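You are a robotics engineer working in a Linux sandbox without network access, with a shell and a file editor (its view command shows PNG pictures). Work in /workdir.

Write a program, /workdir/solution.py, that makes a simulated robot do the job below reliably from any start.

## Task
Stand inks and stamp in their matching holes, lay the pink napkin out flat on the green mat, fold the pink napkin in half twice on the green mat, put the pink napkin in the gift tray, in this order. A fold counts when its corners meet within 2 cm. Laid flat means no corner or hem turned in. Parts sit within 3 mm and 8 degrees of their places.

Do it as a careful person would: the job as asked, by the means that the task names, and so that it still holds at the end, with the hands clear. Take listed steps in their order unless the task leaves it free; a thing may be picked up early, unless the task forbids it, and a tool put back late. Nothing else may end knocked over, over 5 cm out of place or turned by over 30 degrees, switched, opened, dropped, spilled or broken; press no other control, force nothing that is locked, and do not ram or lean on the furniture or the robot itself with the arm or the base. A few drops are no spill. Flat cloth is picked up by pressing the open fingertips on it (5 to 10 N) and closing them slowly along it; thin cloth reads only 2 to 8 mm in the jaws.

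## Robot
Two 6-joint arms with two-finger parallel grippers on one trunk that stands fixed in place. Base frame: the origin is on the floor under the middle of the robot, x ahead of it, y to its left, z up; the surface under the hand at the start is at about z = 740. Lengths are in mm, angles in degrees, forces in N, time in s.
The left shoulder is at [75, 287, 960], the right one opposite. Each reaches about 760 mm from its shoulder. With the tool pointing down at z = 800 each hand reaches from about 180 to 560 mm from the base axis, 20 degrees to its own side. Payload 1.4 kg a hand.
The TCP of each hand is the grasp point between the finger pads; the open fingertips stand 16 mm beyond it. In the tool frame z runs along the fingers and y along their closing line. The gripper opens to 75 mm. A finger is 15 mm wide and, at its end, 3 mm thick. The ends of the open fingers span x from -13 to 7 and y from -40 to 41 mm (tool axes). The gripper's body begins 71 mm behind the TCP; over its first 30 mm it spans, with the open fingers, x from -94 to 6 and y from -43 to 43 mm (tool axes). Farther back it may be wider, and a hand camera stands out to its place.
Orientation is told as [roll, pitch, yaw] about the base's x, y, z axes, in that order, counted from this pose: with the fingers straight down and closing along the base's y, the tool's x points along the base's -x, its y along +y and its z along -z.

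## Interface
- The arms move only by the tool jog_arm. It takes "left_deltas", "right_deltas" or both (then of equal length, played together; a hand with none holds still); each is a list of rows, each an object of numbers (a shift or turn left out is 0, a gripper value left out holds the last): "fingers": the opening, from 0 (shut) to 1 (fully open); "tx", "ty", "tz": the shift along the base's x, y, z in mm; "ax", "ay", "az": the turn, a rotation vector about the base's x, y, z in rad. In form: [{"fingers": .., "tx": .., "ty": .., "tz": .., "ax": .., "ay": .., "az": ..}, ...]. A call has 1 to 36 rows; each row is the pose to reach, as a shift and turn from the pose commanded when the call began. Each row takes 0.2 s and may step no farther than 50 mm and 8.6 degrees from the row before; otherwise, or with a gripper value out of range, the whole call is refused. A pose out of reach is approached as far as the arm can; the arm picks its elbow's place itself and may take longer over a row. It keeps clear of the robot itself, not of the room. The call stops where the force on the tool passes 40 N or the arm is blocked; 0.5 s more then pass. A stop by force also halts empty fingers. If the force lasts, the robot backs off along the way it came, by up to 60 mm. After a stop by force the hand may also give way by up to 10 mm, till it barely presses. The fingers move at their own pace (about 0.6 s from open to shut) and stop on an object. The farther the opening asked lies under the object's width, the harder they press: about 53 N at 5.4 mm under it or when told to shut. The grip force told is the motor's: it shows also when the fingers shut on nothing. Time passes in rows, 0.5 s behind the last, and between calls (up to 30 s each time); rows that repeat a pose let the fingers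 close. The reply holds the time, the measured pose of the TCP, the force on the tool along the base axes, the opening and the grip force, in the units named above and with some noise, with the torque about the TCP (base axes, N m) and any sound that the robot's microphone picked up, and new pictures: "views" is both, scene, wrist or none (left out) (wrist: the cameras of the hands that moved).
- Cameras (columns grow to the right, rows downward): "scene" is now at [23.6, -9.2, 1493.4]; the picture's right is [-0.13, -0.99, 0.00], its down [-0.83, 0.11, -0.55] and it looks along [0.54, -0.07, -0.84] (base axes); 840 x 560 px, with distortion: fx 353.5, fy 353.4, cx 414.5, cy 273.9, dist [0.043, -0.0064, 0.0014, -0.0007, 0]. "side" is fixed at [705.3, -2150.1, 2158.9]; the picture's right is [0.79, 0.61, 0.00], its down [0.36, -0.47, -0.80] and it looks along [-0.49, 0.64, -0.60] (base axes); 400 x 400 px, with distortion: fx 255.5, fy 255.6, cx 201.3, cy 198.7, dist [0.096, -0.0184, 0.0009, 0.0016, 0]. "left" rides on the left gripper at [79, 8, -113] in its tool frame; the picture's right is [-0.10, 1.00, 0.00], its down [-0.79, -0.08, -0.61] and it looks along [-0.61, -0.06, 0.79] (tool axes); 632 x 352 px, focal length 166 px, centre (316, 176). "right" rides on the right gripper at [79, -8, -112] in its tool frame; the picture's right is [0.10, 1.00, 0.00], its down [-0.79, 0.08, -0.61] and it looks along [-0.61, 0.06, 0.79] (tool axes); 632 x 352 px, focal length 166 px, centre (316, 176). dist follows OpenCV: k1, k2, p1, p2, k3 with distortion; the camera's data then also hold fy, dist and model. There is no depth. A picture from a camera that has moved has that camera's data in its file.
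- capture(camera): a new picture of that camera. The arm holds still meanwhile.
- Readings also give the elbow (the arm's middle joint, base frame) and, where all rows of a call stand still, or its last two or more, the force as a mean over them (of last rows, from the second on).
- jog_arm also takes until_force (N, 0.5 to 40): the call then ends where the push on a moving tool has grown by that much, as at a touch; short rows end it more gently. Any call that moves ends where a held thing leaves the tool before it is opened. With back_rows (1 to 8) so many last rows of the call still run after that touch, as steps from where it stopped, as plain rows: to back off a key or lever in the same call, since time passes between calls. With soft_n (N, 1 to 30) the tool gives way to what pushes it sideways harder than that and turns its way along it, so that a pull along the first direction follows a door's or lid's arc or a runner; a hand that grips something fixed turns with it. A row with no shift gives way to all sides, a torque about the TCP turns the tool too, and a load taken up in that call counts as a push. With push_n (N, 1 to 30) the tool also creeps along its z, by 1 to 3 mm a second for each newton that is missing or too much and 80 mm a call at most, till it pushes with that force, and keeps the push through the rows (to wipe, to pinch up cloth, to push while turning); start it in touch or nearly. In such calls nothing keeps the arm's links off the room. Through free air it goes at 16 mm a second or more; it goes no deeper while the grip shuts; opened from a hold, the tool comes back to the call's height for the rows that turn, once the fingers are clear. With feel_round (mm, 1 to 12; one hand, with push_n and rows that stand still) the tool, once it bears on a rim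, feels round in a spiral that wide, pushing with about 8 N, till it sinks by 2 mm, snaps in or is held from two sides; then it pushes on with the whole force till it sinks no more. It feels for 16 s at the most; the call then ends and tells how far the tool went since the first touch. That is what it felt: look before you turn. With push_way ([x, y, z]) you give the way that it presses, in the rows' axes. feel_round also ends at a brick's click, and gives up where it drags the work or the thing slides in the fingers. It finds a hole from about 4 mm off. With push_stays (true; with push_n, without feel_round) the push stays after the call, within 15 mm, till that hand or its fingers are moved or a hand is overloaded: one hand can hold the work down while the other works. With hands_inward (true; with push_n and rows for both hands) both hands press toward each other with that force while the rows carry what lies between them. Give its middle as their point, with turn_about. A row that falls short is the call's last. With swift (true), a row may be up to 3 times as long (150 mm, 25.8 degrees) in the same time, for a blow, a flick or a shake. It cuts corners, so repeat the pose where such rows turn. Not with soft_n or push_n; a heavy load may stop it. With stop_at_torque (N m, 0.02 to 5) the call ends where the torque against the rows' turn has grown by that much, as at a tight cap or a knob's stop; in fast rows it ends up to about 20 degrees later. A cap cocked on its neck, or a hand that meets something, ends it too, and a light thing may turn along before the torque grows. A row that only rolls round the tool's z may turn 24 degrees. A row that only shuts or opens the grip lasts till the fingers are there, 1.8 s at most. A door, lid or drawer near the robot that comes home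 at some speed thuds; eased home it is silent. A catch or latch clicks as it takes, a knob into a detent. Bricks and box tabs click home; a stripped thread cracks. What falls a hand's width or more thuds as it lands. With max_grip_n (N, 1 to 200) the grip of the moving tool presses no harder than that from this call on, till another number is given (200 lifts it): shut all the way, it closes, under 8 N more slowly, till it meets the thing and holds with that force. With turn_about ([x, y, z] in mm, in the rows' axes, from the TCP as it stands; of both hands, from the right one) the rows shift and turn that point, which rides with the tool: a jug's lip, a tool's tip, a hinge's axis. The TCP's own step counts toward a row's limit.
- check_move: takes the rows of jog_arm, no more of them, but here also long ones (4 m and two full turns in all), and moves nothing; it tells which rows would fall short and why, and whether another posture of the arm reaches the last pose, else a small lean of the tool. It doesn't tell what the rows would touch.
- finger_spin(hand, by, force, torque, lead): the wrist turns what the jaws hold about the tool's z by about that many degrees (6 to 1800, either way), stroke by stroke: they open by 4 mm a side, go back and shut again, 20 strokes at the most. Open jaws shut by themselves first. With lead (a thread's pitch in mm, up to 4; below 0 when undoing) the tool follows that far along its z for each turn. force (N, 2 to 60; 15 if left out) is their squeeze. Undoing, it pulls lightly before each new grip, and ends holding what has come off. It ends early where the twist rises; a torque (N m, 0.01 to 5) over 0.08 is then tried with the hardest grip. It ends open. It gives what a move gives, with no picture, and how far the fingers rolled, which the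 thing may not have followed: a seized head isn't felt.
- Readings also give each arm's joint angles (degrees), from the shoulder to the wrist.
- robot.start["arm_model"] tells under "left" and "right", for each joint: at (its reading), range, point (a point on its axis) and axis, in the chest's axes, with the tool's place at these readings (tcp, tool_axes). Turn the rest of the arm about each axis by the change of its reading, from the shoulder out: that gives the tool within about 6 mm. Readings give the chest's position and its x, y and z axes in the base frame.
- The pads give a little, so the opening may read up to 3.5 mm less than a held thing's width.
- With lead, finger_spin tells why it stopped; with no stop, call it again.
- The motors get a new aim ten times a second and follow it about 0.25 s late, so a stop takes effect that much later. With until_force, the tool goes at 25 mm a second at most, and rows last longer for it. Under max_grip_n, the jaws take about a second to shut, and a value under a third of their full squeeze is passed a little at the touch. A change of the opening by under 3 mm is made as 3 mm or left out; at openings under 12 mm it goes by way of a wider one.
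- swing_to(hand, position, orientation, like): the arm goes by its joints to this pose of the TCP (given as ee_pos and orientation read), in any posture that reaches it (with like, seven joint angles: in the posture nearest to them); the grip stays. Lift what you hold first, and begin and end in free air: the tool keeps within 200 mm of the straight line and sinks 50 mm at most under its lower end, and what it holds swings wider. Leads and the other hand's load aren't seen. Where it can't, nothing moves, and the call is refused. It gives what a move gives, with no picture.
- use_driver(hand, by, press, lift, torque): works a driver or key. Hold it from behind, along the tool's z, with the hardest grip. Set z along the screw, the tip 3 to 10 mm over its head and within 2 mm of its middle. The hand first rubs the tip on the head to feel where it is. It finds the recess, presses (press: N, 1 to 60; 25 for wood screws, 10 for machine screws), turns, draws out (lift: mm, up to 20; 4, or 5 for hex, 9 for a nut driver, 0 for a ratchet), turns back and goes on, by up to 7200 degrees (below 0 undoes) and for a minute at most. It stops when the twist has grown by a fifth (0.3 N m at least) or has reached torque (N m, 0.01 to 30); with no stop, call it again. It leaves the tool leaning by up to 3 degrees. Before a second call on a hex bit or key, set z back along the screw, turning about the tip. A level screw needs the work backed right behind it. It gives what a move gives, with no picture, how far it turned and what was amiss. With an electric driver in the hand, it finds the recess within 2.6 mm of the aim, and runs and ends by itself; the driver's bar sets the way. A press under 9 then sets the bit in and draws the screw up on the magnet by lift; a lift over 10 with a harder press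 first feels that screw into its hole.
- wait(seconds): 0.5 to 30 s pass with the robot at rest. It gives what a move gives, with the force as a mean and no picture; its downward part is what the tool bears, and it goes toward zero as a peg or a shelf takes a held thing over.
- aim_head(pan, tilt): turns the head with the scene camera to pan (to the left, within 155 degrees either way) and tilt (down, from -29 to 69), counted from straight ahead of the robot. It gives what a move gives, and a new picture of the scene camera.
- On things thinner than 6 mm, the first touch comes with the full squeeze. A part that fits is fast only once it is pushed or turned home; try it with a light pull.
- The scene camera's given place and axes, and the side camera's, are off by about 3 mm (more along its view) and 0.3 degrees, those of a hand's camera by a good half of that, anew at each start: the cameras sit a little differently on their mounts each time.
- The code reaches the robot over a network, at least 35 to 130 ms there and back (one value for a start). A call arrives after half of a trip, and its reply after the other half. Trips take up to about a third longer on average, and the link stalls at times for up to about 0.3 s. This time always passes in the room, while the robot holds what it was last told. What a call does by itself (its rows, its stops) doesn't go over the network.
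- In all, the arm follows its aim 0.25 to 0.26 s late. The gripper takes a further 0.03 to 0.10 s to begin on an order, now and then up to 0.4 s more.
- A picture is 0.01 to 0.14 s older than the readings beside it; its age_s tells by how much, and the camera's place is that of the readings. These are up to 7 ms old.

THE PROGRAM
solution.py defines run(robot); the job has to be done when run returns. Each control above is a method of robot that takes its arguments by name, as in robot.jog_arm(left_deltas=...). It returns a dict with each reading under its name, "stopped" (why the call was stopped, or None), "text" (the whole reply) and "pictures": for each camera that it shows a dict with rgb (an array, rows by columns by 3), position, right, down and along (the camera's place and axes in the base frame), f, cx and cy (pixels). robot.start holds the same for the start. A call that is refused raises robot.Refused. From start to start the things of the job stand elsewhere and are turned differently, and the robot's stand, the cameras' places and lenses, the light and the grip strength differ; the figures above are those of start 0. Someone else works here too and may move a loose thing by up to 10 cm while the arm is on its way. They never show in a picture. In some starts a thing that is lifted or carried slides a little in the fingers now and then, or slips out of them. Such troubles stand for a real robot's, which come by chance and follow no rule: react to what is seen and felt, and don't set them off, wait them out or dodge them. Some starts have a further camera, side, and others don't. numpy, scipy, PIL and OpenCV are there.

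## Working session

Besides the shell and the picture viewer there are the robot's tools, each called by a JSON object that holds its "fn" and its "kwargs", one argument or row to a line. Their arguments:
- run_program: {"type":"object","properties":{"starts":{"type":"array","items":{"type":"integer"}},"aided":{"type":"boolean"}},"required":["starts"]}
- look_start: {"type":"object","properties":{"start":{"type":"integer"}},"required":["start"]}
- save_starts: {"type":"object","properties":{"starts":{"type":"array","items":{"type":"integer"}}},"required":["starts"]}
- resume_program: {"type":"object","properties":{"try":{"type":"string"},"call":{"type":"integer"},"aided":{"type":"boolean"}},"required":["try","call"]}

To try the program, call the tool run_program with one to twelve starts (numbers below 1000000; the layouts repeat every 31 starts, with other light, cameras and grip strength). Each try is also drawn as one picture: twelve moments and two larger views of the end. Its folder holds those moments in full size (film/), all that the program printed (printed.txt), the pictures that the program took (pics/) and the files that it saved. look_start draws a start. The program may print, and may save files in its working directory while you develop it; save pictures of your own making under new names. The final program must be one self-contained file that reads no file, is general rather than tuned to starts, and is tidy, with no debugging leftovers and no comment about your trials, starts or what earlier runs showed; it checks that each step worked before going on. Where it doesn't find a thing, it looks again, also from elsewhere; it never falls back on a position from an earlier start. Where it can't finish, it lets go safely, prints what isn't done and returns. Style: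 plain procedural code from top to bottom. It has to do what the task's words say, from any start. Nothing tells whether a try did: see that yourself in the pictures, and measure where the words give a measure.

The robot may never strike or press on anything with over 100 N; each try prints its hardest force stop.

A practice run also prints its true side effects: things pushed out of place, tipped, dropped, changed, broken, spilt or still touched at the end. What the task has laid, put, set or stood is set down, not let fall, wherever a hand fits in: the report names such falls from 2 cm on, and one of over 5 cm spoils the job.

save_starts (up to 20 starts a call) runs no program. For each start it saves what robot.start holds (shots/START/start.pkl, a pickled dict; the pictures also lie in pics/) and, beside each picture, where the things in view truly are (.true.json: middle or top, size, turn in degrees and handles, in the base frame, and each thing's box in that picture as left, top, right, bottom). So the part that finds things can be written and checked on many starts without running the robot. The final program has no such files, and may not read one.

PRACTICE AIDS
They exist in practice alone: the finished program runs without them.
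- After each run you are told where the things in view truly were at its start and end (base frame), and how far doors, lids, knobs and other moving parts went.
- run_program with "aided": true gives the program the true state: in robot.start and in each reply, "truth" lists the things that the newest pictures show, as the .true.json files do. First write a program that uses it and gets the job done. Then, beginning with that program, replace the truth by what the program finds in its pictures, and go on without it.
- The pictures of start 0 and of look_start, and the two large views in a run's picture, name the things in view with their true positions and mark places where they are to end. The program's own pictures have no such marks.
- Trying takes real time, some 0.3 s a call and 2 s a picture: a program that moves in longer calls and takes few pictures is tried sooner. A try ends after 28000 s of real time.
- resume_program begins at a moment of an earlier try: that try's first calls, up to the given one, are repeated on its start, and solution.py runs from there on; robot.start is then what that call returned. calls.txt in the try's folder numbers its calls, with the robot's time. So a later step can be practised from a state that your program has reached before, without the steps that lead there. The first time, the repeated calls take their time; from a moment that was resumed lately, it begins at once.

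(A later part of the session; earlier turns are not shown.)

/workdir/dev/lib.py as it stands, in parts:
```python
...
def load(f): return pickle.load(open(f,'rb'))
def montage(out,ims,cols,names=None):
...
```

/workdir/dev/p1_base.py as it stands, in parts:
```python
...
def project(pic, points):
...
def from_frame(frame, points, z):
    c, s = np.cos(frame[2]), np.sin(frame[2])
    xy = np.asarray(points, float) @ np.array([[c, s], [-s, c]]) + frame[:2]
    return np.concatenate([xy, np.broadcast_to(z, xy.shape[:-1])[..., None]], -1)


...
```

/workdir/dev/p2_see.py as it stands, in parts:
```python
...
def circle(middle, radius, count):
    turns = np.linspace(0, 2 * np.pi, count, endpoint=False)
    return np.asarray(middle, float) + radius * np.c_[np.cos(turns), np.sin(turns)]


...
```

```bash
cd /workdir; cat dev/p2_see.py
```

```text
# ---------------------------------------------------------------- finding the inks, the stamp and the tray

# Hue (degrees), its spread and the saturation of each colour, with the table taken as white.
COLOURS = {'blue': (-133, 25, 0.45), 'red': (-3, 13, 0.45), 'yellow': (46, 9, 0.55), 'green': (126, 27, 0.28),
           'brown': (28, 10, 0.42), 'pink': (-32, 24, 0.13)}
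# The parts' shapes as (radius, height) from the foot up: sides and ends of the coloured outline, arcs that show as
# edges (1: the far half, -1: the near half), heights of solid colour and of the label, and (height, width) to grip at.
INK = {'radius': 13, 'sides': [(13, 5), (13, 31), (13, 34), (13, 37), (10, 50), (10, 53), (10, 56)],
       'ends': [(10, 58, 1), (13, 1.5, -1)], 'arcs': [(13, 9.4, -1), (13, 28.2, -1), (10, 58, -1)],
       'solid': (33, 42, 50), 'label': (15, 22), 'grips': ((28, 26), (44, 20))}
STAMP = {'radius': 15, 'sides': [(15, 6), (15, 11), (15, 16), (15, 21), (7.7, 33), (12, 47), (12, 50)],
         'ends': [(11, 53, 1), (15, 3, -1)], 'arcs': [(15, 22, -1)],
         'solid': (10, 20, 32), 'label': (), 'grips': ((32, 23), (40, 23))}
PARTS = {'blue': INK, 'red': INK, 'yellow': INK, 'green': INK, 'brown': STAMP}
# The tray in its own frame: outer half size, the holes with their rings' outer radii, and the free floor.
TRAY_HALF = np.array([105.0, 140.0])
HOLES = {'blue': (-80.3, -106.3), 'red': (-41.2, -106.3), 'yellow': (-2.0, -106.3), 'green': (37.1, -106.3),
         'brown': (78.3, -106.3)}
RINGS = {'blue': 18.7, 'red': 18.7, 'yellow': 18.7, 'green': 18.7, 'brown': 20.7}
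FLOOR_MIDDLE = np.array([0.0, 31.0])
STRIP_Z = 763.0
FLOOR_Z = 745.0
RIM_Z = 768.0


def likeness(pic, *colours):
    """For each pixel, from 0 to 1, how much it has one of these colours."""
    hue, saturation, value = cv2.split(cv2.cvtColor(np.float32(smooth(pic, 0.7) / pic['white']), cv2.COLOR_RGB2HSV))
    return np.max([np.exp(-(wrap(hue - middle) / spread) ** 4) * np.minimum(saturation * value / (value + 0.05) / full, 1)
                   for middle, spread, full in map(COLOURS.get, colours)], 0)


def edge_pixels(pic, sides, arcs, feet, axes, step):
    """Pixels just inside and just outside of a part's edges, for each of these feet and axes."""
    view = feet + 30 * axes - pic['position']
    aside = unit(np.cross(axes, view))
    upward = unit(np.cross(view, aside))
    ahead = np.cross(aside, axes)
    ahead *= np.sign((ahead * upward).sum(1))[:, None]
    marks = [(way * r, 0, h, way, 0) for r, h in sides for way in (-1, 1)]
    marks += [(r * np.cos(a), way * r * np.sin(a), h, np.cos(a), way * np.sin(a))
              for r, h, way in arcs for a in np.radians([30, 50, 70, 90, 110, 130, 150])]
    marks = np.array(marks)
    points = feet[:, None] + marks[:, :3] @ np.stack([aside, ahead, axes], 1)
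    outward = step * np.linalg.norm(view, axis=1)[:, None, None] / pic['f'] * (marks[:, 3:] @ np.stack([aside, upward], 1))
    return project(pic, points - outward), project(pic, points + outward)


def part_scores(pic, image, shape, feet, axes):
    """How well a part, with its foot and axis at each of these places, fits the image of its colour."""
    inside, outside = edge_pixels(pic, shape['sides'], shape['ends'], feet, axes, 1.4)
    solid = sample(image, project(pic, feet[:, None] + axes[:, None] * np.array(shape['solid'])[:, None]))
    score = (sample(image, inside) - sample(image, outside)).mean(1) * solid.mean(1)
    facing = unit(np.cross(np.cross(axes, pic['position'] - feet), axes))
    for h in shape['label']:
        score *= 1 - 0.3 * sample(image, project(pic, feet + h * axes + shape['radius'] * facing))
    return score * in_picture(pic, project(pic, feet + 30 * axes))


def fit_part(pic, shape, foot, axis, free):
    """Sets a part's foot and axis exactly on the edges in the picture; free: rows of (shift, change of the axis)."""
    image = np.log(smooth(pic, 0.6) + 25)
    for size, reach in ((1.0, 6), (0.5, 2), (0.25, 2)):
        steps = size * grid(*[range(-reach, reach + 1)] * len(free)) @ np.array(free, float)
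        feet, axes = foot + steps[:, :3], unit(axis + steps[:, 3:])
        inside, outside = edge_pixels(pic, shape['sides'], shape['ends'] + shape['arcs'], feet, axes, 0.8)
        scores = np.sqrt(np.linalg.norm(sample(image, inside) - sample(image, outside), axis=-1) + 0.02).mean(1)
        foot, axis = feet[scores.argmax()], axes[scores.argmax()]
    return foot, axis, scores.max()


def best_places(scores, places, apart, count):
    """The best scores, with their places, that lie some way apart."""
    found, scores = [], scores.copy()
    while len(found) < count and len(scores) and scores.max() > 0.08:
        found.append((scores.max(), places[scores.argmax()]))
        scores[np.linalg.norm(places[:, :2] - found[-1][1][:2], axis=1) < apart] = 0
    return found


def standing_parts(pic, colour, low, high, z=TABLE_Z + 1):
    """Scores and foot points of the likeliest places, within a box, where this part stands."""
    image, shape = likeness(pic, colour), PARTS[colour]
    feet = grid(np.arange(low[0], high[0], 2.5), np.arange(low[1], high[1], 2.5), [z])
    feet = feet[sample(image, project(pic, feet + UP * shape['solid'][1])) > 0.4]
    found = []
    for _, foot in best_places(part_scores(pic, image, shape, feet, np.tile(UP, (len(feet), 1))), feet, 20, 4):
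        near = foot + grid(np.arange(-3, 3.1, 0.4), np.arange(-3, 3.1, 0.4), [0])
        scores = part_scores(pic, image, shape, near, np.tile(UP, (len(near), 1)))
        found.append((scores.max(), near[scores > 0.97 * scores.max()].mean(0)))
    return sorted(found, key=lambda entry: -entry[0])


def circle(middle, radius, count):
    turns = np.linspace(0, 2 * np.pi, count, endpoint=False)
    return np.asarray(middle, float) + radius * np.c_[np.cos(turns), np.sin(turns)]


def tray_scores(pic, images, frames):
    """How well the tray fits the picture in each of these frames: rings on a white strip, and a brown floor."""
    def seen(image, points, z):
        c, s = np.cos(frames[:, 2:]), np.sin(frames[:, 2:])
        x, y = frames[:, :1] + c * points[:, 0] - s * points[:, 1], frames[:, 1:2] + s * points[:, 0] + c * points[:, 1]
        return sample(image, project(pic, np.stack([x, y, np.full_like(x, z)], -1))).mean(1)

    rings = np.mean([seen(images[colour], circle(hole, RINGS[colour] - 2.3, 12), STRIP_Z) for colour, hole in HOLES.items()], 0)
    strip = seen(images['any'], grid(np.linspace(-90, 90, 9), [-131, -81]), STRIP_Z)
    floor = seen(images['brown'], grid([-85, 0, 85], [-50, 30, 120]), STRIP_Z - 10)
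    return rings * (1 - strip) * (0.5 + 0.5 * floor)


def find_tray(pic, low, high):
    """The tray's frame, with its middle looked for within a box, or None."""
    images = {colour: likeness(pic, colour) for colour in HOLES}
    images['any'] = np.max(list(images.values()), 0)
    middles = grid(np.arange(low[0] - 130, high[0] + 130, 5), np.arange(low[1] - 130, high[1] + 130, 5), [STRIP_Z])
    frames = []
    for colour in ('blue', 'red', 'yellow'):
        near = middles[sample(cv2.dilate(images[colour], square(9)), project(pic, middles)) > 0.3]
        ring = np.c_[circle((0, 0), 16, 12), np.zeros(12)]
        for _, middle in best_places(sample(images[colour], project(pic, near[:, None] + ring)).mean(1), near, 8, 8):
            frames += [np.r_[from_frame(np.r_[middle[:2], turn], -np.array(HOLES[colour]), 0)[:2], turn]
                       for turn in np.radians(np.arange(0, 360, 3))]
    if not frames:
        return None
    frames = np.array(frames)
    for size in (3, 1.5, 0.7):
        best = frames[tray_scores(pic, images, frames).argmax()]
        strip = from_frame(best, [0, -106], 0)[:2]
        frames = np.array([np.r_[from_frame(np.r_[strip + size * v[:2], best[2] + size * v[2] / 120], [0, 106], 0)[:2],
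                                 best[2] + size * v[2] / 120] for v in grid(*[range(-2, 3)] * 3)])
    scores = tray_scores(pic, images, frames)
    return frames[scores.argmax()] if scores.max() > 0.25 else None


def place_by_tray(pic, tray, filled):
    """The picture with its camera placed by those parts of the rings that the filled holes leave in view, or None."""
    light = (smooth(pic, 0.6) / pic['white']).min(2)
    to_white = np.array([way for way in circle((0, 0), 1, 48) if abs(way[1]) > 0.35] * len(HOLES))
    count = len(to_white) // len(HOLES)
    marks = np.repeat(list(HOLES.values()), count, 0) + np.repeat(list(RINGS.values()), count)[:, None] * to_white
    sight = (to_frame(tray, pic['position']) - marks) / (pic['position'][2] - STRIP_Z)
    in_view = np.ones(len(marks), bool)
    for colour, height in itertools.product(filled, range(8, 41, 8)):
        in_view &= np.linalg.norm(marks + height * sight - HOLES[colour], axis=1) > 16.5
    marks, to_white, seen = marks[in_view], to_white[in_view], pic
    for reach in (6, 3, 1.5):
        offsets = np.arange(-reach - 1, reach + 1.01, 0.25)
        scans = project(seen, from_frame(tray, marks[:, None] + to_white[:, None] * offsets[:, None], STRIP_Z))
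        profiles = sample(light, scans)
        rise = profiles[:, 8:] - profiles[:, :-8]
        weights = np.maximum(rise - 0.7 * rise.max(1, keepdims=True), 0) + 1e-9
        found = (weights[..., None] * scans[:, 4:-4]).sum(1) / weights.sum(1)[:, None]
        good = in_picture(pic, scans).all(1) & (rise.max(1) > 0.2 * profiles.max(1)) & (profiles.max(1) > 0.2)
        if good.sum() < 20:
            return None

        def errors(v):
            off = to_frame(tray, on_plane(nudged(pic, v), found[good], STRIP_Z)) - marks[good]
            return np.r_[softened((off * to_white[good]).sum(1) - v[6], 0.15 * reach), v / [8, 8, 3, 0.7, 0.7, 2, 0.3] * 0.5]

        fit = least_squares(errors, np.zeros(7))
        seen = nudged(pic, fit.x)
    return seen if np.sum(np.abs(fit.fun[:-7]) < 0.3) > max(20, 0.6 * good.sum()) else None
```

```bash
cd /workdir; cat dev/p3_parts.py; cat dev/harness.py dev/explib.py dev/build.py dev/lib.py dev/exp9.py
```

```text
# ---------------------------------------------------------------- keeping clear of things

WALL_FROM_MAT = 545.0
TRUNK_X = 170.0


def hand_points(opening):
    """Points on the fingers, the gripper's body and the camera, in the tool's axes."""
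    points = [(7 - share * (20 + 0.8 * (TIP - z)), way * (opening / 2 + outer * thick), z)
              for z, thick in ((16, 3), (6, 7), (-4, 11), (-14, 15), (-26, 21), (-40, 30), (-55, 38))
              for share in (0, 0.33, 0.67, 1) for way in (-1, 1) for outer in (0, 1)]
    return np.vstack([points, grid([-94, -70, -45, -20, 6], [-43, -20, 0, 20, 43], [-71]),
                      grid([62, 85, 108], [-26, 0, 26], [-95, -140])])


def off_tray(S, points):
    """How far points are from the tray, seen from above."""
    return np.linalg.norm(np.maximum(np.abs(to_frame(S['tray'], points)) - TRAY_HALF, 0), axis=-1)


def room(S, side, pose, points, spared=None):
    """How far these points of the hand, and the arm, keep from the table, wall, trunk, tray and standing things."""
    p, R = pose
    points = points @ R.T + p
    pan, shoulder, elbow, wrist = joints_for(S, side, p, R)[:4]
    link = rot([0, 0, pan]) @ rot([0, shoulder + elbow + wrist, 0])
    motors = p + R @ [-44, 0, -166] + np.array([[105, 0, 0], [0, 0, 74], [0, 0, -50]]) @ link.T
    gaps = [points[:, 2].min() - MAT_Z,
            S['mat'][1] + WALL_FROM_MAT - max(points[:, 1].max(), motors[:, 1].max() + 45),
            np.maximum(points[:, 0] - TRUNK_X, 860 - points[:, 2]).min(),
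            np.maximum(off_tray(S, points), points[:, 2] - RIM_Z + 6).min()]
    posts = [(*foot[:2], 13, foot[2] + 40) for colour, foot in S['feet'].items() if colour != spared]
    posts += [(*foot[:2], 11.5, foot[2] + 58) for colour, foot in S['feet'].items() if colour != spared]
    for x, y, radius, top in posts + S['heap']:
        gaps.append(np.maximum(np.hypot(points[:, 0] - x, points[:, 1] - y) - radius, points[:, 2] - top).min())
    return min(gaps)


def best_grasp(S, side, colour, foot, leans, grips, play):
    """The cheapest (cost, yaw, lean, grip) for holding a part that stands at foot, the fingers opened by play."""
    bearing = heading(foot[:2] - arm_base(side))
    best = (np.inf, None, None, None)
    for height, size in grips:
        points = hand_points(size + play)
        for turn, lean in grid(np.arange(-90, 91, 10), leans):
            cost = abs(turn) / 12 + abs(lean - 12) / 5 + (height - 28) / 2
            if cost < best[0]:
                R = tool(bearing + turn, lean)
                low, high = tips_at(foot + UP * height, R), tips_at(foot + UP * (height + 70), R)
                spare = min(margin(S, side, *low), margin(S, side, *high))
                if spare > 3:
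                    gap = min(room(S, side, low, points, colour), room(S, side, high, points, colour))
                    cost += 0.6 * max(14 - spare, 0) + 0.8 * max(10 - gap, 0) + 5 * max(3 - gap, 0)
                    best = min(best, (cost, bearing + turn, lean, (height, size)), key=lambda entry: entry[0])
    return best


def travel(S, side, goal, clear=870.0, **options):
    """Takes an empty hand up, across and down to a pose, its fingertips at least this high on the way."""
    start = S['aim'][side]
    over = [(at(p, max(p[2], clear - TIP * R[2, 2])), R) for p, R in (start, goal)]
    way = [over[0]] if start[0][2] < over[0][0][2] - 5 else []
    if start[0][2] > over[1][0][2] + 120:
        way.append((at(0.3 * start[0] + 0.7 * goal[0], over[1][0][2] + 70), between(start, goal, 0.7)[1]))
    return move(S, {side: way + [over[1], goal]}, step=42, **options)


def withdraw(S, sides=tuple(SIDES)):
    """Lifts the hands straight up and parks them."""
    paths = {}
    for side in sides:
        p, R = S['aim'][side]
        if np.linalg.norm(p - parked(side)[0]) > 10:
            paths[side] = [(at(p, max(p[2], 880)), R), parked(side)]
    if paths and not move(S, paths, step=44, hold=1):
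        park(S, sides)


# ---------------------------------------------------------------- standing the inks and the stamp in their holes

def hole_place(S, colour):
    return from_frame(S['tray'], HOLES[colour], FLOOR_Z)


def survey(S):
    """Looks for the tray, the parts and the napkin's heap with the head camera."""
    withdraw(S)
    pic = head_picture(S)
    keep(S, pic, 'survey')  #DEV
    middle = S['mat'][:2]
    tray = find_tray(pic, middle + [-200, 120], middle + [250, 500])
    if tray is None:
        raise Trouble('the gift tray is not in view')
    S['tray'], S['feet'] = tray, {colour: hole_place({'tray': tray}, colour) for colour in S['placed']}
    for colour in PARTS:
        if colour not in S['placed']:
            found = standing_parts(pic, colour, middle + [-240, -600], middle + [330, 200])
            found = [foot for score, foot in found if score > 0.15 and off_tray(S, foot) > 10]
            if found:
                S['feet'][colour] = found[0]
    cells = from_frame(S['mat'], grid(np.arange(-220, 380, 30), np.arange(-560, 300, 30)), TABLE_Z + 15)
    pink = sample(cv2.blur(likeness(pic, 'pink'), (7, 7)), project(pic, cells)) > 0.6
    S['heap'] = [(x, y, 22, 795) for x, y, _ in cells[pink]]


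def sight_part(S, side, colour, foot, reach):
    """Where the hand's camera sees the part standing, near a place, or None."""
    pic = hand_picture(S, side)
    keep(S, pic, colour)  #DEV
    found = standing_parts(pic, colour, foot - reach, foot + reach, foot[2])
    say('sight', colour, [(round(float(a), 2), b - foot) for a, b in found[:2]])  #DEV
    if not found or found[0][0] < 0.25:
        return None
    return fit_part(pic, PARTS[colour], found[0][1], UP, np.eye(6)[:2])[0]


def take_part(S, side, colour, yaw, lean, hold):
    """Grips a standing part.  Gives its foot and axis in the tool's axes, or None if it is not in the hand."""
    foot, R, (height, size) = S['feet'][colour], tool(yaw, lean), hold
    if not travel(S, side, tips_at(foot + UP * 85, R), hold=1, fingers={side: size + 20}):
        return None
    seen = sight_part(S, side, colour, foot, 40)
    if seen is None or np.linalg.norm(seen - foot) > 20:
        return None
    move(S, {side: tips_at(seen + UP * 66, R)}, step=20, hold=1)
    settle(S, [side], 3, 2)
    if not move(S, {side: tips_at(seen + UP * height, R)}, step=15, hold=1):
        return None
    settle(S, [side], 2, 3)
    seen = sight_part(S, side, colour, seen, 20)
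    if seen is None:
        return None
    move(S, {side: tips_at(seen + UP * height, R)}, hold=1)
    settle(S, [side], 1.5, 3)
    grip(S, {side: [size + 10, size + 3, 0, 0, 0]}, rows=5)
    say('gripped', width(S, side), miss(S, side))  #DEV
    if not size - 7 < width(S, side) < size + 7:
        grip(S, {side: size + 20})
        return None
    pic = hand_picture(S, side)
    keep(S, pic, 'held')  #DEV
    exact = place_by_mat(pic, S['mat'], False) if off_rim(S['mat'], seen) < 0 else None
    p, R = hand(S, side)
    if exact:
        back = camera_axes(pic) @ camera_axes(exact).T
        p, R = exact['position'] + back.T @ (p - pic['position']), back.T @ R
    seen = at(p + TIP * R[:, 2], MAT_Z if exact else foot[2])
    seen = fit_part(exact or pic, PARTS[colour], seen, UP, np.eye(6)[:2])[0]
    say('held', exact is not None, 'err', truth_error(S, colour, seen), R.T @ (seen - p - TIP * R[:, 2]))  #DEV
    return {'foot': R.T @ (seen - p), 'axis': R.T @ UP, 'width': width(S, side), 'lean': lean}


def holding(held, foot, yaw):
    """The hand's pose that has the held part upright with its foot at a point."""
    R = tool(yaw, held['lean'])
    R = rot(np.cross(R @ held['axis'], UP)) @ R
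    return foot - R @ held['foot'], R


def still_held(S, side, held):
    return width(S, side) > held['width'] - 8


def carry_part(S, side, colour, held, foot, yaw):
    """Carries the held part to a point, as low as the things on the way allow.  False if it got lost."""
    start, goal = S['aim'][side], holding(held, foot, yaw)
    ring = np.c_[circle((0, 0), PARTS[colour]['radius'], 8), np.zeros(8)]
    points = np.vstack([hand_points(held['width']), held['foot'] + ring @ start[1]])
    low = (start[0] + start[1] @ held['foot'])[2]
    for z in (758, 785, 820):
        way = [(start[0] + UP * (max(z, foot[2]) - low), start[1]), (goal[0] + UP * max(z - foot[2], 0), goal[1])]
        if all(room(S, side, between(*way, share), points, colour) > 12 for share in np.linspace(0.06, 0.94, 24)):
            break
    say('carry at', z)  #DEV
    return (move(S, {side: way[0]}, step=18) and move(S, {side: [way[1], goal]}, step=28, hold=1)
            and still_held(S, side, held))


def let_go(S, side, opening):
    """Opens the fingers a little and lifts them off what they held."""
    grip(S, {side: opening}, rows=4)
    p, R = hand(S, side)
    S['aim'][side] = p, R
    move(S, {side: (p + UP * 50, R)}, step=14)


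def hand_over(S, colour, lean, hold):
    """The right hand stands the part on a free spot of the mat where the left hand can take it."""
    spots = from_frame(S['mat'], grid(np.arange(-150, 100, 25), np.arange(-175, 176, 25)), MAT_Z)
    others = [foot[:2] for name, foot in S['feet'].items() if name != colour] + [post[:2] for post in S['heap']]
    free = np.minimum(off_tray(S, spots), np.linalg.norm(spots[:, None, :2] - np.reshape(others + [(0, 0)], (1, -1, 2)), axis=2).min(1))
    far = np.max([np.linalg.norm(spots[:, :2] - arm_base(side), axis=1) for side in SIDES], 0)
    options = []
    for spot in spots[np.argsort(np.maximum(far, 420) + 4 * np.maximum(90 - free, 0))[:6]]:
        options.append((best_grasp(S, 'left', colour, spot, [lean], [hold], 20)[0] + 0.5 * len(options), spot))
    spot = min(options, key=lambda option: option[0])[1]
    _, yaw, lean, hold = best_grasp(S, 'right', colour, S['feet'][colour], np.arange(-12, 50, 6), PARTS[colour]['grips'], 20)
    say('hand over', colour, spot, yaw, lean, hold)  #DEV
    if yaw is None:
        raise Trouble(f'the {colour} part is out of reach')
    held = take_part(S, 'right', colour, yaw, lean, hold)
    if held:
        yaw = best_grasp(S, 'right', colour, spot, [lean], [hold], 20)[1]
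        if carry_part(S, 'right', colour, held, spot + UP * 12, heading(spot[:2] - arm_base('right')) if yaw is None else yaw):
            move(S, {'right': (S['aim']['right'][0] - UP * 17, S['aim']['right'][1])}, step=6, hold=2)
            say('set down', miss(S, 'right'))  #DEV
        let_go(S, 'right', hold[1] + 20)


def sight_hole(S, colour):
    """The hole's mouth as the left hand's camera sees it, or None."""
    pic = hand_picture(S, 'left')
    keep(S, pic, 'hole')  #DEV
    seen = place_by_tray(pic, S['tray'], S['placed'])
    if seen is None:
        return None
    mouth = from_frame(S['tray'], HOLES[colour], STRIP_Z)
    return pic['position'] + camera_axes(pic) @ camera_axes(seen).T @ (mouth - seen['position'])


def insert_part(S, colour, held, yaw):
    """Dips the tilted part's near edge into the hole, draws it against the wall, rights it and pushes it home."""
    radius = PARTS[colour]['radius']
    ahead, left = at(toward(yaw), 0), at(toward(yaw + 90), 0)

    def tilted(mouth, off, z, tilt):
        p, R = holding(held, mouth, yaw)
        edge, turn = mouth - radius * ahead, rot(-np.radians(tilt) * left)
        return edge + turn @ (p - edge) + off * ahead + z * UP, turn @ R

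    def foot():
        p, R = hand(S, 'left')
        return p + R @ held['foot']

    for _ in range(3):
        mouth = sight_hole(S, colour)
        if mouth is None:
            return False
        move(S, {'left': tilted(mouth, 5, 8, 12)}, step=10, turn=4, hold=1)
        settle(S, ['left'], 2, 2)
        mouth = sight_hole(S, colour)
        if mouth is None:
            return False
        move(S, {'left': tilted(mouth, 5, 4, 12)}, hold=1)
        settle(S, ['left'], 1.5, 3)
        fr = np.r_[mouth[:2], np.radians(yaw)]  #DEV
        say('above', to_frame(fr, foot()), (foot() - mouth)[2].round(1), 'true', truth_hole(colour))  #DEV
        for row in ((3, -3, 12), (-5, -9, 12), (-6, -14, 8), (-6, -19, 4), (-6, -23, 1), (-6, -27, 0)):  #DEV
            move(S, {'left': tilted(mouth, *row)}, step=4, turn=0.8, hold=1, views='wrist')  #DEV
            say(row, to_frame(fr, foot()), (foot() - mouth)[2].round(1), S['reply']['left_force'], truth_hole(colour))  #DEV
        if foot()[2] < mouth[2] - 13:
            let_go(S, 'left', held['width'] + 10)
            return True
        move(S, {'left': holding(held, mouth + UP * 15, yaw)}, step=8, hold=1)
    return False


def stand_parts(S):
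    S['placed'] = []
    for _ in range(30):
        survey(S)
        todo = [colour for colour in PARTS if colour not in S['placed']]
        if not todo:
            return
        colour = max(todo, key=lambda name: np.linalg.norm(hole_place(S, name)[:2] - arm_base('left')))
        hole = hole_place(S, colour)
        cost, yaw, lean, hold = best_grasp(S, 'left', colour, hole, np.arange(-6, 58, 4), PARTS[colour]['grips'], 8)
        say('==', colour, hole, cost, yaw, lean, hold, S['feet'].get(colour))  #DEV
        cost, pick_yaw = best_grasp(S, 'left', colour, S['feet'][colour], [lean], [hold], 20)[:2]
        if pick_yaw is None or off_rim(S['mat'], S['feet'][colour]) > -20:
            hand_over(S, colour, lean, hold)
            continue
        held = take_part(S, 'left', colour, pick_yaw, lean, hold)
        if held and carry_part(S, 'left', colour, held, at(hole, STRIP_Z + 20), yaw) and insert_part(S, colour, held, yaw):
            S['placed'].append(colour)
        else:
            raise Trouble('failed')

# ---- development harness
import pickle, base64, zlib, time
np.set_printoptions(precision=1, suppress=True, linewidth=200)
DEV = {'calls': 0, 'truth': {}, 'n': 0, 'T0': time.time()}
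class Wrap:
    def __init__(self, robot):
        self.r = robot; self.start = robot.start; self.Refused = robot.Refused; self.note(robot.start)
    def note(self, rep):
        for t in rep.get('truth', []) or []:
            DEV['truth'][t['name'] + ('_top' if 'top' in t else '')] = t
        if 't' in rep: DEV['t'] = rep['t']
    def __getattr__(self, name):
        def call(**k):
            DEV['calls'] += 1
            rep = getattr(self.r, name)(**k); self.note(rep)
            odd = [l for l in rep['text'].split('\n') if not l.startswith(('t:', 'left_', 'right_', 'chest', 'head pan', 'left joints allow', 'right joints allow', 'taken', 'hardest', 'stops so far', 'stopped'))]
            if odd: print('NOTE', DEV['calls'], odd)
            return rep
        return call
def nap():
    t = DEV['truth']['pink napkin']; return np.array(t['own_corners'])
def say(*a):
    print('[%d %.0fs r%.0f]' % (DEV['calls'], DEV.get('t', 0), time.time() - DEV['T0']), *a)
def naplog(tag):
    t = DEV['truth'].get('pink napkin')
    if t: say(tag, 'open', t['lies_open'], 'top', t['top_z'], np.array(t['own_corners']).astype(int).tolist(), {k: v for k, v in t.items() if k not in ('name', 'centre', 'corners', 'top_z', 'own_corners', 'lies_open', 'box')} or '')
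def keep(S, pic, tag=''):
    DEV['n'] += 1
    pickle.dump((pic, dict(DEV['truth']), {s: hand(S, s) for s in SIDES}, {s: width(S, s) for s in SIDES}, S.get('mat')), open('p%03d_%s_%s.pkl' % (DEV['calls'], pic.get('side', 'head'), tag), 'wb'))
    return pic
def checkpoint(S, tag):
    d = {k: v for k, v in S.items() if k not in ('robot', 'reply')}
    pickle.dump((d, DEV['calls'], DEV['truth']), open('ck_%s.pkl' % tag, 'wb')); say('checkpoint', tag)
def restore(robot):
    d, DEV['calls'], DEV['truth'] = pickle.loads(zlib.decompress(base64.b64decode(RESUME)))
    robot = Wrap(robot)
    S = dict(d, robot=robot, reply=robot.start)
    if 't' not in robot.start:
        S['reply'] = robot.wait(seconds=0.5)
    return S
RESUME = None
def leads(S): return {s: np.degrees(S['command'][s] - joints_read(S, s)).round(1).tolist() for s in SIDES}
NAMES = dict(blue='blue ink bottle', red='red ink bottle', yellow='yellow ink bottle', green='green ink bottle', brown='snowflake stamp')
def truth_error(S, colour, foot):
    T = DEV['truth']
    if NAMES[colour] not in T: return None
    return foot[:2] - T[NAMES[colour]]['centre'][:2] - S['mat'][:2] + T['green mat_top']['top'][:2], T[NAMES[colour]]['tilt']
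def truth_hole(colour):
    T = DEV['truth']
    if NAMES[colour] not in T: return None
    t, b = T['gift tray'], T[NAMES[colour]]
    return b['centre'][:2] - from_frame(np.r_[t['centre'][:2], np.radians(t['yaw'])], HOLES[colour], 0)[:2], b['foot_top_z'][0], b['tilt']
def tipat(xy,z,R): return at(xy,z)-TIP*R[:,2],R
def orient(S,side,xy,closing,z=790,minlean=8,need=10):
    b=heading(np.asarray(xy)-arm_base(side))
    yaw=b+wrap(closing+90-b,180)
    for lean in range(minlean,60,2):
        R=tool(yaw,lean)
        if margin(S,side,at(xy,z),R)>need: break
    return R,yaw,lean
def pinch(S,T,opening,depth=14,rows=6,z0=742,**k):
    move(S,{s:tipat(g,z0+35,R) for s,(g,R) in T.items()},fingers={s:opening for s in T},hold=1)
    move(S,{s:tipat(g,z0+10,R) for s,(g,R) in T.items()},step=15,hold=1);settle(S,list(T),2,3);sl=[round(np.degrees(hand(S,s)[1][2,1]),1) for s in T]
    move(S,{s:tipat(g,z0-depth,R) for s,(g,R) in T.items()},step=10,hold=2)
    f=[S['reply'][s+'_force'][2] for s in T];m=[miss(S,s)+[0,0,z0-depth] for s in T]
    grip(S,{s:np.linspace(opening,0,rows+1)[1:] for s in T},rows=rows,**k)
    say('pinch slant',np.array(sl),np.degrees([hand(S,s)[1][2,1] for s in T]),'force',f,m,'width',[width(S,s) for s in T],[miss(S,s)+[0,0,z0-depth] for s in T])
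def corners(S): return nap()[:,:2]+S['mat'][:2]-DEV['truth']['green mat_top']['top'][:2]
def via(S,side,p,yaw=None,lean=10):
    p=np.asarray(p,float);return tips_at(p,tool(*reaching(S,side,p,yaw,lean)))
import sys,base64,zlib,pickle,glob
# build.py exp.py [checkpoint.pkl]
s=''.join(open(f).read() for f in sorted(glob.glob('/workdir/dev/p[0-9]_*.py')))
if sys.argv[1]=='final':
    s+=open('/workdir/dev/main.py').read()
    s=''.join(l for l in s.splitlines(True) if '#DEV' not in l)
else:
    s+=open('/workdir/dev/harness.py').read()+open('/workdir/dev/explib.py').read()
    if len(sys.argv)>2:
        b=open(sys.argv[2],'rb').read()
        s+='RESUME = %r\n'%base64.b64encode(zlib.compress(b)).decode()
        print('resume at call',pickle.loads(b)[1])
    s+=open('/workdir/dev/'+sys.argv[1]).read()
compile(s,'solution.py','exec')
open('/workdir/solution.py','w').write(s)
import glob,pickle,json,sys,time
exec(''.join(open(f).read() for f in sorted(glob.glob('/workdir/dev/p[0-9]_*.py'))))
np.set_printoptions(precision=1,suppress=True,linewidth=200)
def load(f): return pickle.load(open(f,'rb'))
def montage(out,ims,cols,names=None):
    H=max(i.shape[0] for i in ims);W=max(i.shape[1] for i in ims)
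    M=np.zeros(((len(ims)+cols-1)//cols*H,cols*W,3),np.uint8)
    for k,i in enumerate(ims):
        i=np.ascontiguousarray(np.clip(i,0,255).astype(np.uint8))
        if i.ndim==2: i=np.dstack([i]*3)
        if names: cv2.putText(i,str(names[k]),(4,14),0,0.45,(255,255,0),1)
        M[k//cols*H:k//cols*H+i.shape[0],k%cols*W:k%cols*W+i.shape[1]]=i
    cv2.imwrite(out,M[:,:,::-1])
def ortho(pic,frame,u,v,z):
    U,V=np.meshgrid(u,v)
    uv=project(pic,from_frame(frame,np.stack([U,V],-1),z)).astype(np.float32)
    return cv2.remap(pic['rgb'],uv[...,0],uv[...,1],cv2.INTER_CUBIC)

def say(*a): print(*a)
def keep(S,pic,tag=''): return pic
def run(robot):
    if RESUME: S=restore(robot)
    else:
        S=begin(Wrap(robot));get_ready(S);checkpoint(S,'ready')
    try: stand_parts(S)
    except Trouble as e: say('TROUBLE',e)
    checkpoint(S,'parts')
```

```bash
cd /workdir; cat dev/exp4.py dev/exp5.py dev/exp6.py; ls runs; python3 - <<'E'
import json
d=json.load(open('shots/0/pics/000_scene.true.json')) if False else None
import glob
print(glob.glob('shots/0/pics/*'))
E
cat shots/0/pics/*scene.true.json | head -c 3500
```

```text
def run(robot):
    S=restore(robot)
    side='right'
    c=corners(S)[2];d=toward(78);g=c+34*d
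    R,yaw,lean=orient(S,side,g,78)
    move(S,{side:tipat(g,900,R)})
    pinch(S,{side:(g,R)},42,z0=741)
    move(S,{side:tipat(g,770,R)},step=12);say(width(S,side))
    m=S['mat'][:2]
    move(S,{side:[tipat(g,850,R),tipat(g+[0,130],1020,tool(20,45)),tipat(m+[90,-60],1200,tool(20,70))]},step=35,hold=3);say(width(S,side))
    keep(S,hand_picture(S,side));keep(S,head_picture(S));naplog('high')
    checkpoint(S,'high')
    move(S,{'left':(np.array([330,160,1020.]),tool(-55,30))},hold=1)
    keep(S,hand_picture(S,'left'));naplog('high')
    park(S,['left'])
    move(S,{side:[tipat(m+[110,110],1200,tool(40,70)),tipat(m+[100,100],1130,tool(40,60)),tipat(m+[-60,-100],850,tool(40,30)),tipat(m+[-150,-210],760,tool(40,20))]},step=30,hold=1)
    keep(S,hand_picture(S,side));keep(S,head_picture(S));naplog('laid')
    checkpoint(S,'laid')
def run(robot):
    S=restore(robot)
    m=S['mat'][:2]
    side='left'
    C=corners(S);c=C[3];d=unit(C[2]-c)
    g=c+unit(C[2]-c)*30+unit(C[1]-c)*0
    R,yaw,lean=orient(S,side,g,heading(d))
    say(yaw,lean)
    move(S,{side:[tipat(g+[0,100],950,R),tipat(g,830,R)]},fingers={side:40},hold=1)
    keep(S,hand_picture(S,side))
    pinch(S,{side:(g,R)},40,z0=746)
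    keep(S,hand_picture(S,side))
    move(S,{side:tipat(g,780,R)},step=12);say(width(S,side))
    keep(S,hand_picture(S,side));naplog('l')
    c0=m+[0,-30]
    def both(x,z,half,lean): return {s:tipat(c0+[x,SIDES[s]*half],z,tool(0,lean)) for s in SIDES}
    def path(L,**k): return move(S,{s:[both(*a)[s] for a in L] for s in SIDES},**k)
    path([(-40,900,100,25),(60,1090,110,50)],step=30,hold=2)
    keep(S,head_picture(S));naplog('up')
    for half in (115,120,125,130,135):
        path([(60,1090,half,50)],hold=2);say(half,[(hand(S,s)[0]-at(c0,0),S['reply'][s+'_force'],width(S,s)) for s in SIDES])
    keep(S,head_picture(S));naplog('taut')
    checkpoint(S,'taut')
    path([(170,1090,130,55),(170,1040,130,50),(130,1000,130,45),(-100,790,130,20),(-135,752,130,15)],step=30,hold=2)
    keep(S,head_picture(S));naplog('down')
    path([(-135,745,130,15)],hold=1)
    grip(S,{s:40 for s in SIDES})
    path([(-135,800,130,15)],step=20)
    for s in SIDES: keep(S,hand_picture(S,s))
    park(S);keep(S,head_picture(S));naplog('flat');checkpoint(S,'flat')
def run(robot):
    S=restore(robot)
    m=S['mat'][:2]
    def probe():
        p,R=parked('right')
        for d in (25,-25):
            move(S,{'right':(p+[d,d,-d],R)},hold=4);say(leads(S)['right'],miss(S,'right'))
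    probe()
    side='right'
    S['command'][side]=joints_read(S,side)
    S['reply']=S['robot'].swing_to(hand=side,like=list(S['reply'][side+'_joint angles']),position=list(S['reply'][side+'_ee_pos']),orientation=list(S['reply'][side+'_orientation']))
    S['aim'][side]=hand(S,side);say(leads(S));probe()
    C=corners(S)
    T={}
    for s,c in (('left',C[0]),('right',C[1])):
        g=c+[-18,-SIDES[s]*34]
        T[s]=(g,tool(0,15));say(margin(S,s,at(g,760),T[s][1]))
        T[s]=(g,via(S,s,at(g,780),0)[1])
    move(S,{s:tipat(g,860,R) for s,(g,R) in T.items()},fingers={s:40 for s in T},hold=2)
    todo=dict(T)
    for k in range(3):
        pinch(S,todo,40,z0=743)
        move(S,{s:tipat(g,775,R) for s,(g,R) in todo.items()},step=12);say([width(S,s) for s in SIDES])
        todo={s:(g+[-4,-4*SIDES[s]],R) for s,(g,R) in todo.items() if width(S,s)<0.6}
        if not todo: break
    c0=m+[0,-55]
    def path(L,**k): return move(S,{s:[via(S,s,at(c0+[x,SIDES[s]*h],z),0,15) for x,z,h in L] for s in SIDES},**k)
    path([(40,860,112),(-50,960,114),(-130,1050,114),(-170,1060,114)],step=35,hold=2)
    keep(S,head_picture(S));naplog('up')
    path([(-170,1020,114),(-130,990,114),(-20,890,114),(80,790,114),(135,752,114)],step=30,hold=2)
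    naplog('down')
    path([(135,745,114)],hold=1)
    grip(S,{s:40 for s in SIDES})
    move(S,{s:(S['aim'][s][0]+[-10,0,50],S['aim'][s][1]) for s in SIDES},step=20)
    for s in SIDES: keep(S,hand_picture(S,s))
    park(S);keep(S,head_picture(S));naplog('flat');checkpoint(S,'flat')
002_start2
003_start1
003_start13
004_start2
005_start2
006_start2
007_start2
008_start2
009_start2
010_start2
011_start0
011_start10
011_start3
011_start7
012_start0
013_start12
013_start3
014_start12
014_start3
015_start3
016_start12
016_start3
017_start12
017_start3
['shots/0/pics/000_scene.png', 'shots/0/pics/000_left.json', 'shots/0/pics/000_left.png', 'shots/0/pics/000_side.true.json', 'shots/0/pics/000_scene.json', 'shots/0/pics/000_scene.true.json', 'shots/0/pics/000_right.true.json', 'shots/0/pics/000_right.png', 'shots/0/pics/000_left.true.json', 'shots/0/pics/000_side.json', 'shots/0/pics/000_right.json', 'shots/0/pics/000_side.png']
{"time_s": 0.0, "things": [{"name": "gift tray", "centre": [485.0, 254.0, 754.0], "size": [210.0, 280.0, 26.0], "yaw": 125.0, "tilt": 0, "foot_top_z": [740.0, 769.0], "box": [204, 239, 349, 372]}, {"name": "blue ink bottle", "centre": [426.0, -380.0, 769.0], "size": [26.0, 26.0, 58.0], "yaw": -170.0, "tilt": 0, "foot_top_z": [740.0, 798.0], "box": [537, 275, 554, 296]}, {"name": "red ink bottle", "centre": [383.0, -316.0, 769.0], "size": [26.0, 26.0, 58.0], "yaw": 7.0, "tilt": 0, "foot_top_z": [740.0, 798.0], "box": [517, 294, 533, 315]}, {"name": "yellow ink bottle", "centre": [519.0, -343.0, 769.0], "size": [26.0, 26.0, 58.0], "yaw": 130.0, "tilt": 0, "foot_top_z": [740.0, 798.0], "box": [512, 254, 517, 266]}, {"name": "green ink bottle", "centre": [367.0, -524.0, 769.0], "size": [26.0, 26.0, 58.0], "yaw": 126.0, "tilt": 0, "foot_top_z": [740.0, 798.0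], "box": [605, 289, 627, 310]}, {"name": "snowflake stamp", "centre": [317.0, -191.0, 767.0], "size": [30.0, 30.0, 54.0], "yaw": -138.0, "tilt": 0, "foot_top_z": [740.0, 794.0], "box": [470, 327, 486, 348]}, {"name": "pink napkin", "centre": [664.0, -273.0, 758.0], "corners": [[789.0, -346.0, 741.0], [591.0, -175.0, 743.0], [560.0, -214.0, 751.0], [736.0, -416.0, 741.0]], "top_z": 799.0, "own_corners": [[612.0, -191.0, 744.0], [620.0, -289.0, 741.0], [736.0, -416.0, 741.0], [676.0, -217.0, 756.0]], "lies_open": 0.24, "box": [447, 186, 519, 252]}, {"name": "green mat", "top": [525.0, -50.0, 742.0], "size": [420.0, 380.0], "yaw": -90.0}, {"name": "gift tray", "top": [459.0, 236.0, 745.0], "size": [202.0, 210.0], "yaw": 125.0}, {"name": "green album page", "centre": [446.0, -565.0, 755.0], "size": [110.0, 57.0, 6.0], "yaw": -87.0, "tilt": 0, "foot_top_z": [752.0, 758.0], "box": [590, 260, 640, 281]}, {"name": "purple album page", "centre": [532.0, -565.0, 755.0], "size": [110.0, 57.0, 6.0], "yaw": -88.0, "tilt": 0, "foot_top_z": [752.0, 758.0], "box": [588, 234, 624, 253]}, {"name": "ribbed drying rest", "centre": [535.0, -565.0, 746.0], "size": [82.0, 250.0, 12.0], "yaw": -90.0, "tilt": 0, "foot_top_z": [740.0, 752.0], "box": [589, 209, 637, 288]}]}
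```

View /workdir/start0/pics/000_scene.png

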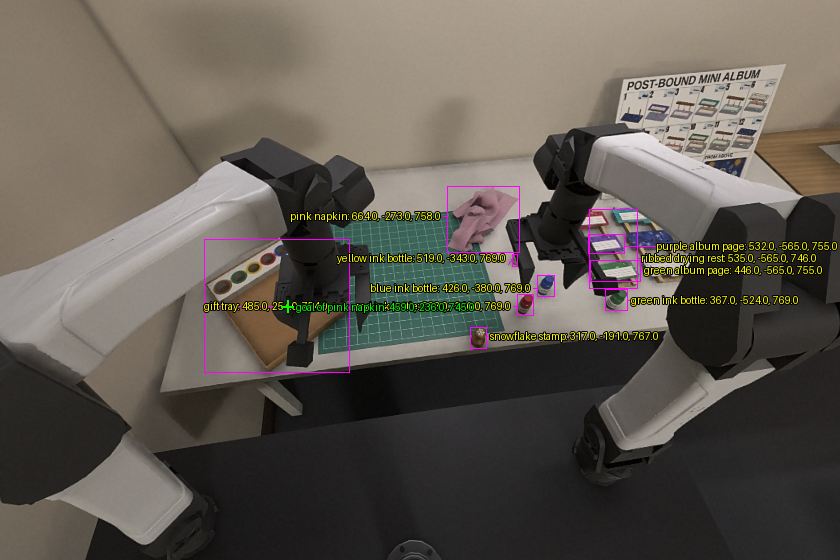

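```bash
cd /workdir; ls runs/007_start2 runs/009_start2 runs/010_start2 runs/008_start2 runs/017_start3 | head -150; cat dev/pk.py; cat dev/t9.py | head -30
```

```text
runs/007_start2:
calls.txt
ck_high.pkl
ck_laid.pkl
film
film.png
p038_right_.pkl
p039_head_.pkl
p041_left_.pkl
p044_right_.pkl
p045_head_.pkl
pics
printed.txt
solution.py

runs/008_start2:
calls.txt
ck_flat.pkl
ck_taut.pkl
film
film.png
p047_left_.pkl
p054_left_.pkl
p056_left_.pkl
p058_head_.pkl
p064_head_.pkl
p066_head_.pkl
p070_left_.pkl
p071_right_.pkl
p073_head_.pkl
pics
printed.txt
solution.py

runs/009_start2:
calls.txt
ck_flat.pkl
ck_taut.pkl
film
film.png
p075_left_.pkl
p076_right_.pkl
p083_left_.pkl
p084_right_.pkl
p089_head_.pkl
p094_left_.pkl
p095_right_.pkl
p097_head_.pkl
pics
printed.txt
solution.py

runs/010_start2:
calls.txt
ck_flat.pkl
film
film.png
p091_head_.pkl
p096_left_.pkl
p097_right_.pkl
p099_head_.pkl
pics
printed.txt
solution.py

runs/017_start3:
calls.txt
ck_parts.pkl
ck_ready.pkl
film
film.png
p029_head_survey.pkl
p031_right_brown.pkl
p038_right_brown.pkl
p044_right_held.pkl
p051_head_survey.pkl
p053_left_brown.pkl
p061_left_brown.pkl
p064_left_held.pkl
p067_left_hole.pkl
p071_left_hole.pkl
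p083_head_survey.pkl
p085_right_green.pkl
p091_right_green.pkl
p094_right_held.pkl
p101_head_survey.pkl
p103_left_green.pkl
p111_left_green.pkl
p114_left_held.pkl
p117_left_hole.pkl
p121_left_hole.pkl
p135_head_survey.pkl
p137_right_yellow.pkl
p144_right_yellow.pkl
p147_right_held.pkl
p154_head_survey.pkl
p156_left_yellow.pkl
p164_left_yellow.pkl
p168_left_held.pkl
p171_left_hole.pkl
p174_left_hole.pkl
p188_head_survey.pkl
p190_right_red.pkl
p197_right_red.pkl
p200_right_held.pkl
p207_head_survey.pkl
p209_left_red.pkl
p217_left_red.pkl
p223_left_held.pkl
p226_left_hole.pkl
p230_left_hole.pkl
p242_head_survey.pkl
p244_right_blue.pkl
p252_right_blue.pkl
p256_right_held.pkl
p263_head_survey.pkl
p265_left_blue.pkl
p271_left_blue.pkl
p276_left_held.pkl
p279_left_hole.pkl
p282_left_hole.pkl
p294_head_survey.pkl
pics
printed.txt
solution.py
# pk.py out cols scale crop files...   montage of kept pictures
import sys,pickle,cv2,numpy as np
out,cols,sc=sys.argv[1],int(sys.argv[2]),float(sys.argv[3])
crop=None if sys.argv[4]=='-' else list(map(int,sys.argv[4].split(',')))
ims=[]
for f in sys.argv[5:]:
    pic=pickle.load(open(f,'rb'))[0];im=pic['rgb'][:,:,::-1]
    if 'side' in pic:
        if crop: im=im[crop[1]:crop[3],crop[0]:crop[2]]
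        s=sc
    else:
        im=im[90:430,200:660];s=sc*((crop[3]-crop[1]) if crop else 352)/340
    im=cv2.resize(im,None,fx=s,fy=s,interpolation=cv2.INTER_CUBIC if s>1 else cv2.INTER_AREA)
    cv2.putText(im,f.split('/')[-1][:-4],(4,14),0,0.5,(0,255,255),1);ims.append(im)
H=max(i.shape[0] for i in ims);W=max(i.shape[1] for i in ims)
M=np.zeros(((len(ims)+cols-1)//cols*H,cols*W,3),np.uint8)
for k,i in enumerate(ims): M[k//cols*H:k//cols*H+i.shape[0],k%cols*W:k%cols*W+i.shape[1]]=i
cv2.imwrite(out,M)
exec(open('/workdir/dev/lib.py').read())
np.set_printoptions(precision=2)
rows=[]
for f in sorted(glob.glob(f'runs/011_start*/p*left_tray.pkl')):
    pic,T,H,W,mat=load(f);off=mat[:2]-T['green mat_top']['top'][:2]
    pic['white']=table_white(pic,mat)
    t=T['gift tray'];fr=np.r_[t['centre'][:2]+off,np.radians(t['yaw'])]
    f2=find_tray(pic,fr[:2]-100,fr[:2]+100)
    seen=place_by_tray(pic,fr if f2 is None else f2,list(HOLES))
    if seen is None or f2 is None: print(f,f2,seen is None);continue
    light=(smooth(pic,0.6)/pic['white']).min(2)
    def edge(p,n,sign=1,r=2.5):
        o=np.arange(-r-.75,r+.76,.125);sc=project(seen,from_frame(f2,p[:,None]+n[:,None]*o[:,None],STRIP_Z));pr=sample(light if sign>0 else smooth(pic,.6).max(2),sc)
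        ri=pr[:,12:]-pr[:,:-12];w=np.maximum(ri-.7*ri.max(1,keepdims=True),0)+1e-9
        e=(w*o[6:-6]).sum(1)/w.sum(1);e[~in_picture(pic,sc).all(1)|(pr.max(1)<.3)]=np.nan;return e
    row=[]
    for c,h in HOLES.items():
        p=circle(h,RINGS[c],48);n=unit(p-h);k=abs(n[:,1])>.35;e=edge(p[k],n[k]);ok=~np.isnan(e)
        row+=list(least_squares(lambda v:np.c_[n[k],np.ones(k.sum())][ok]@v-e[ok],np.zeros(3),loss='cauchy',f_scale=.3).x) if ok.sum()>25 else [np.nan]*3
    x=np.linspace(-95,95,25);y=np.array([-131,-127,-123,-85,-81,-77.])
    for p,n in ((np.c_[x,0*x-135.5],(0,1)),(np.c_[x,0*x-72.5],(0,-1)),(np.c_[0*y-100.5,y],(1,0)),(np.c_[0*y+100.5,y],(-1,0))):
        row.append(np.nanmedian(edge(p,np.tile(n,(len(p),1)).astype(float))))
    p=circle(HOLES['yellow'],13.7,48);row.append(np.nanmedian(edge(p,unit(p-HOLES['yellow']),-1)))
    rows.append(row);print(f[14:],(f2-fr)*[1,1,57.3],seen['position']-pic['position'],np.degrees(rotvec(camera_axes(seen)@camera_axes(pic).T)))
print(np.nanmedian(rows,0));print(np.nanstd(rows,0))
d=load('shots/8/start.pkl');pic=d['pictures']['scene'];print({k:v for k,v in pic.items() if k!='rgb'})
pic['position']=np.array(pic['position'],float);print(find_mat(pic))
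```

```bash
cd /workdir; python3 dev/pk.py /tmp/a.png 3 1.0 - runs/007_start2/p039_head_.pkl runs/007_start2/p041_left_.pkl runs/007_start2/p045_head_.pkl runs/008_start2/p064_head_.pkl runs/008_start2/p073_head_.pkl runs/009_start2/p097_head_.pkl runs/010_start2/p091_head_.pkl runs/010_start2/p099_head_.pkl runs/010_start2/p097_right_.pkl
cat > dev/t13.py <<'E'
exec(open('/workdir/dev/lib.py').read())
ims=[];names=[]
for s in range(20):
    d=load(f'shots/{s}/start.pkl');pic=d['pictures']['scene'];pic['position']=np.array(pic['position'],float)
    T={t['name']+('_top' if 'top' in t else ''):t for t in json.load(open(f'shots/{s}/pics/000_scene.true.json'))['things']}
    if 'pink napkin' not in T: continue
    n=T['pink napkin'];c=np.array(n['centre'])
    fr=np.r_[c[:2],0]
    u=np.arange(160,-160,-1.);
    U,V=np.meshgrid(u,u,indexing='ij')
    uv=project(pic,from_frame(fr,np.stack([U,V],-1),745)).astype(np.float32)
    im=cv2.remap(pic['rgb'],uv[...,0],uv[...,1],cv2.INTER_CUBIC)
    for k in n['own_corners']:
        cv2.circle(im,(int(160-(k[1]-c[1])),int(160-(k[0]-c[0]))),4,(255,255,0) if k[2]<746 else (0,255,255),1)
    ims.append(im);names.append(f"{s} {c[:2].astype(int)} mat {np.array(T['green mat_top']['top'][:2]).astype(int)}")
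montage('/tmp/b.png',ims,5,names)
E
python3 dev/t13.py
```

```text
(no output)
```

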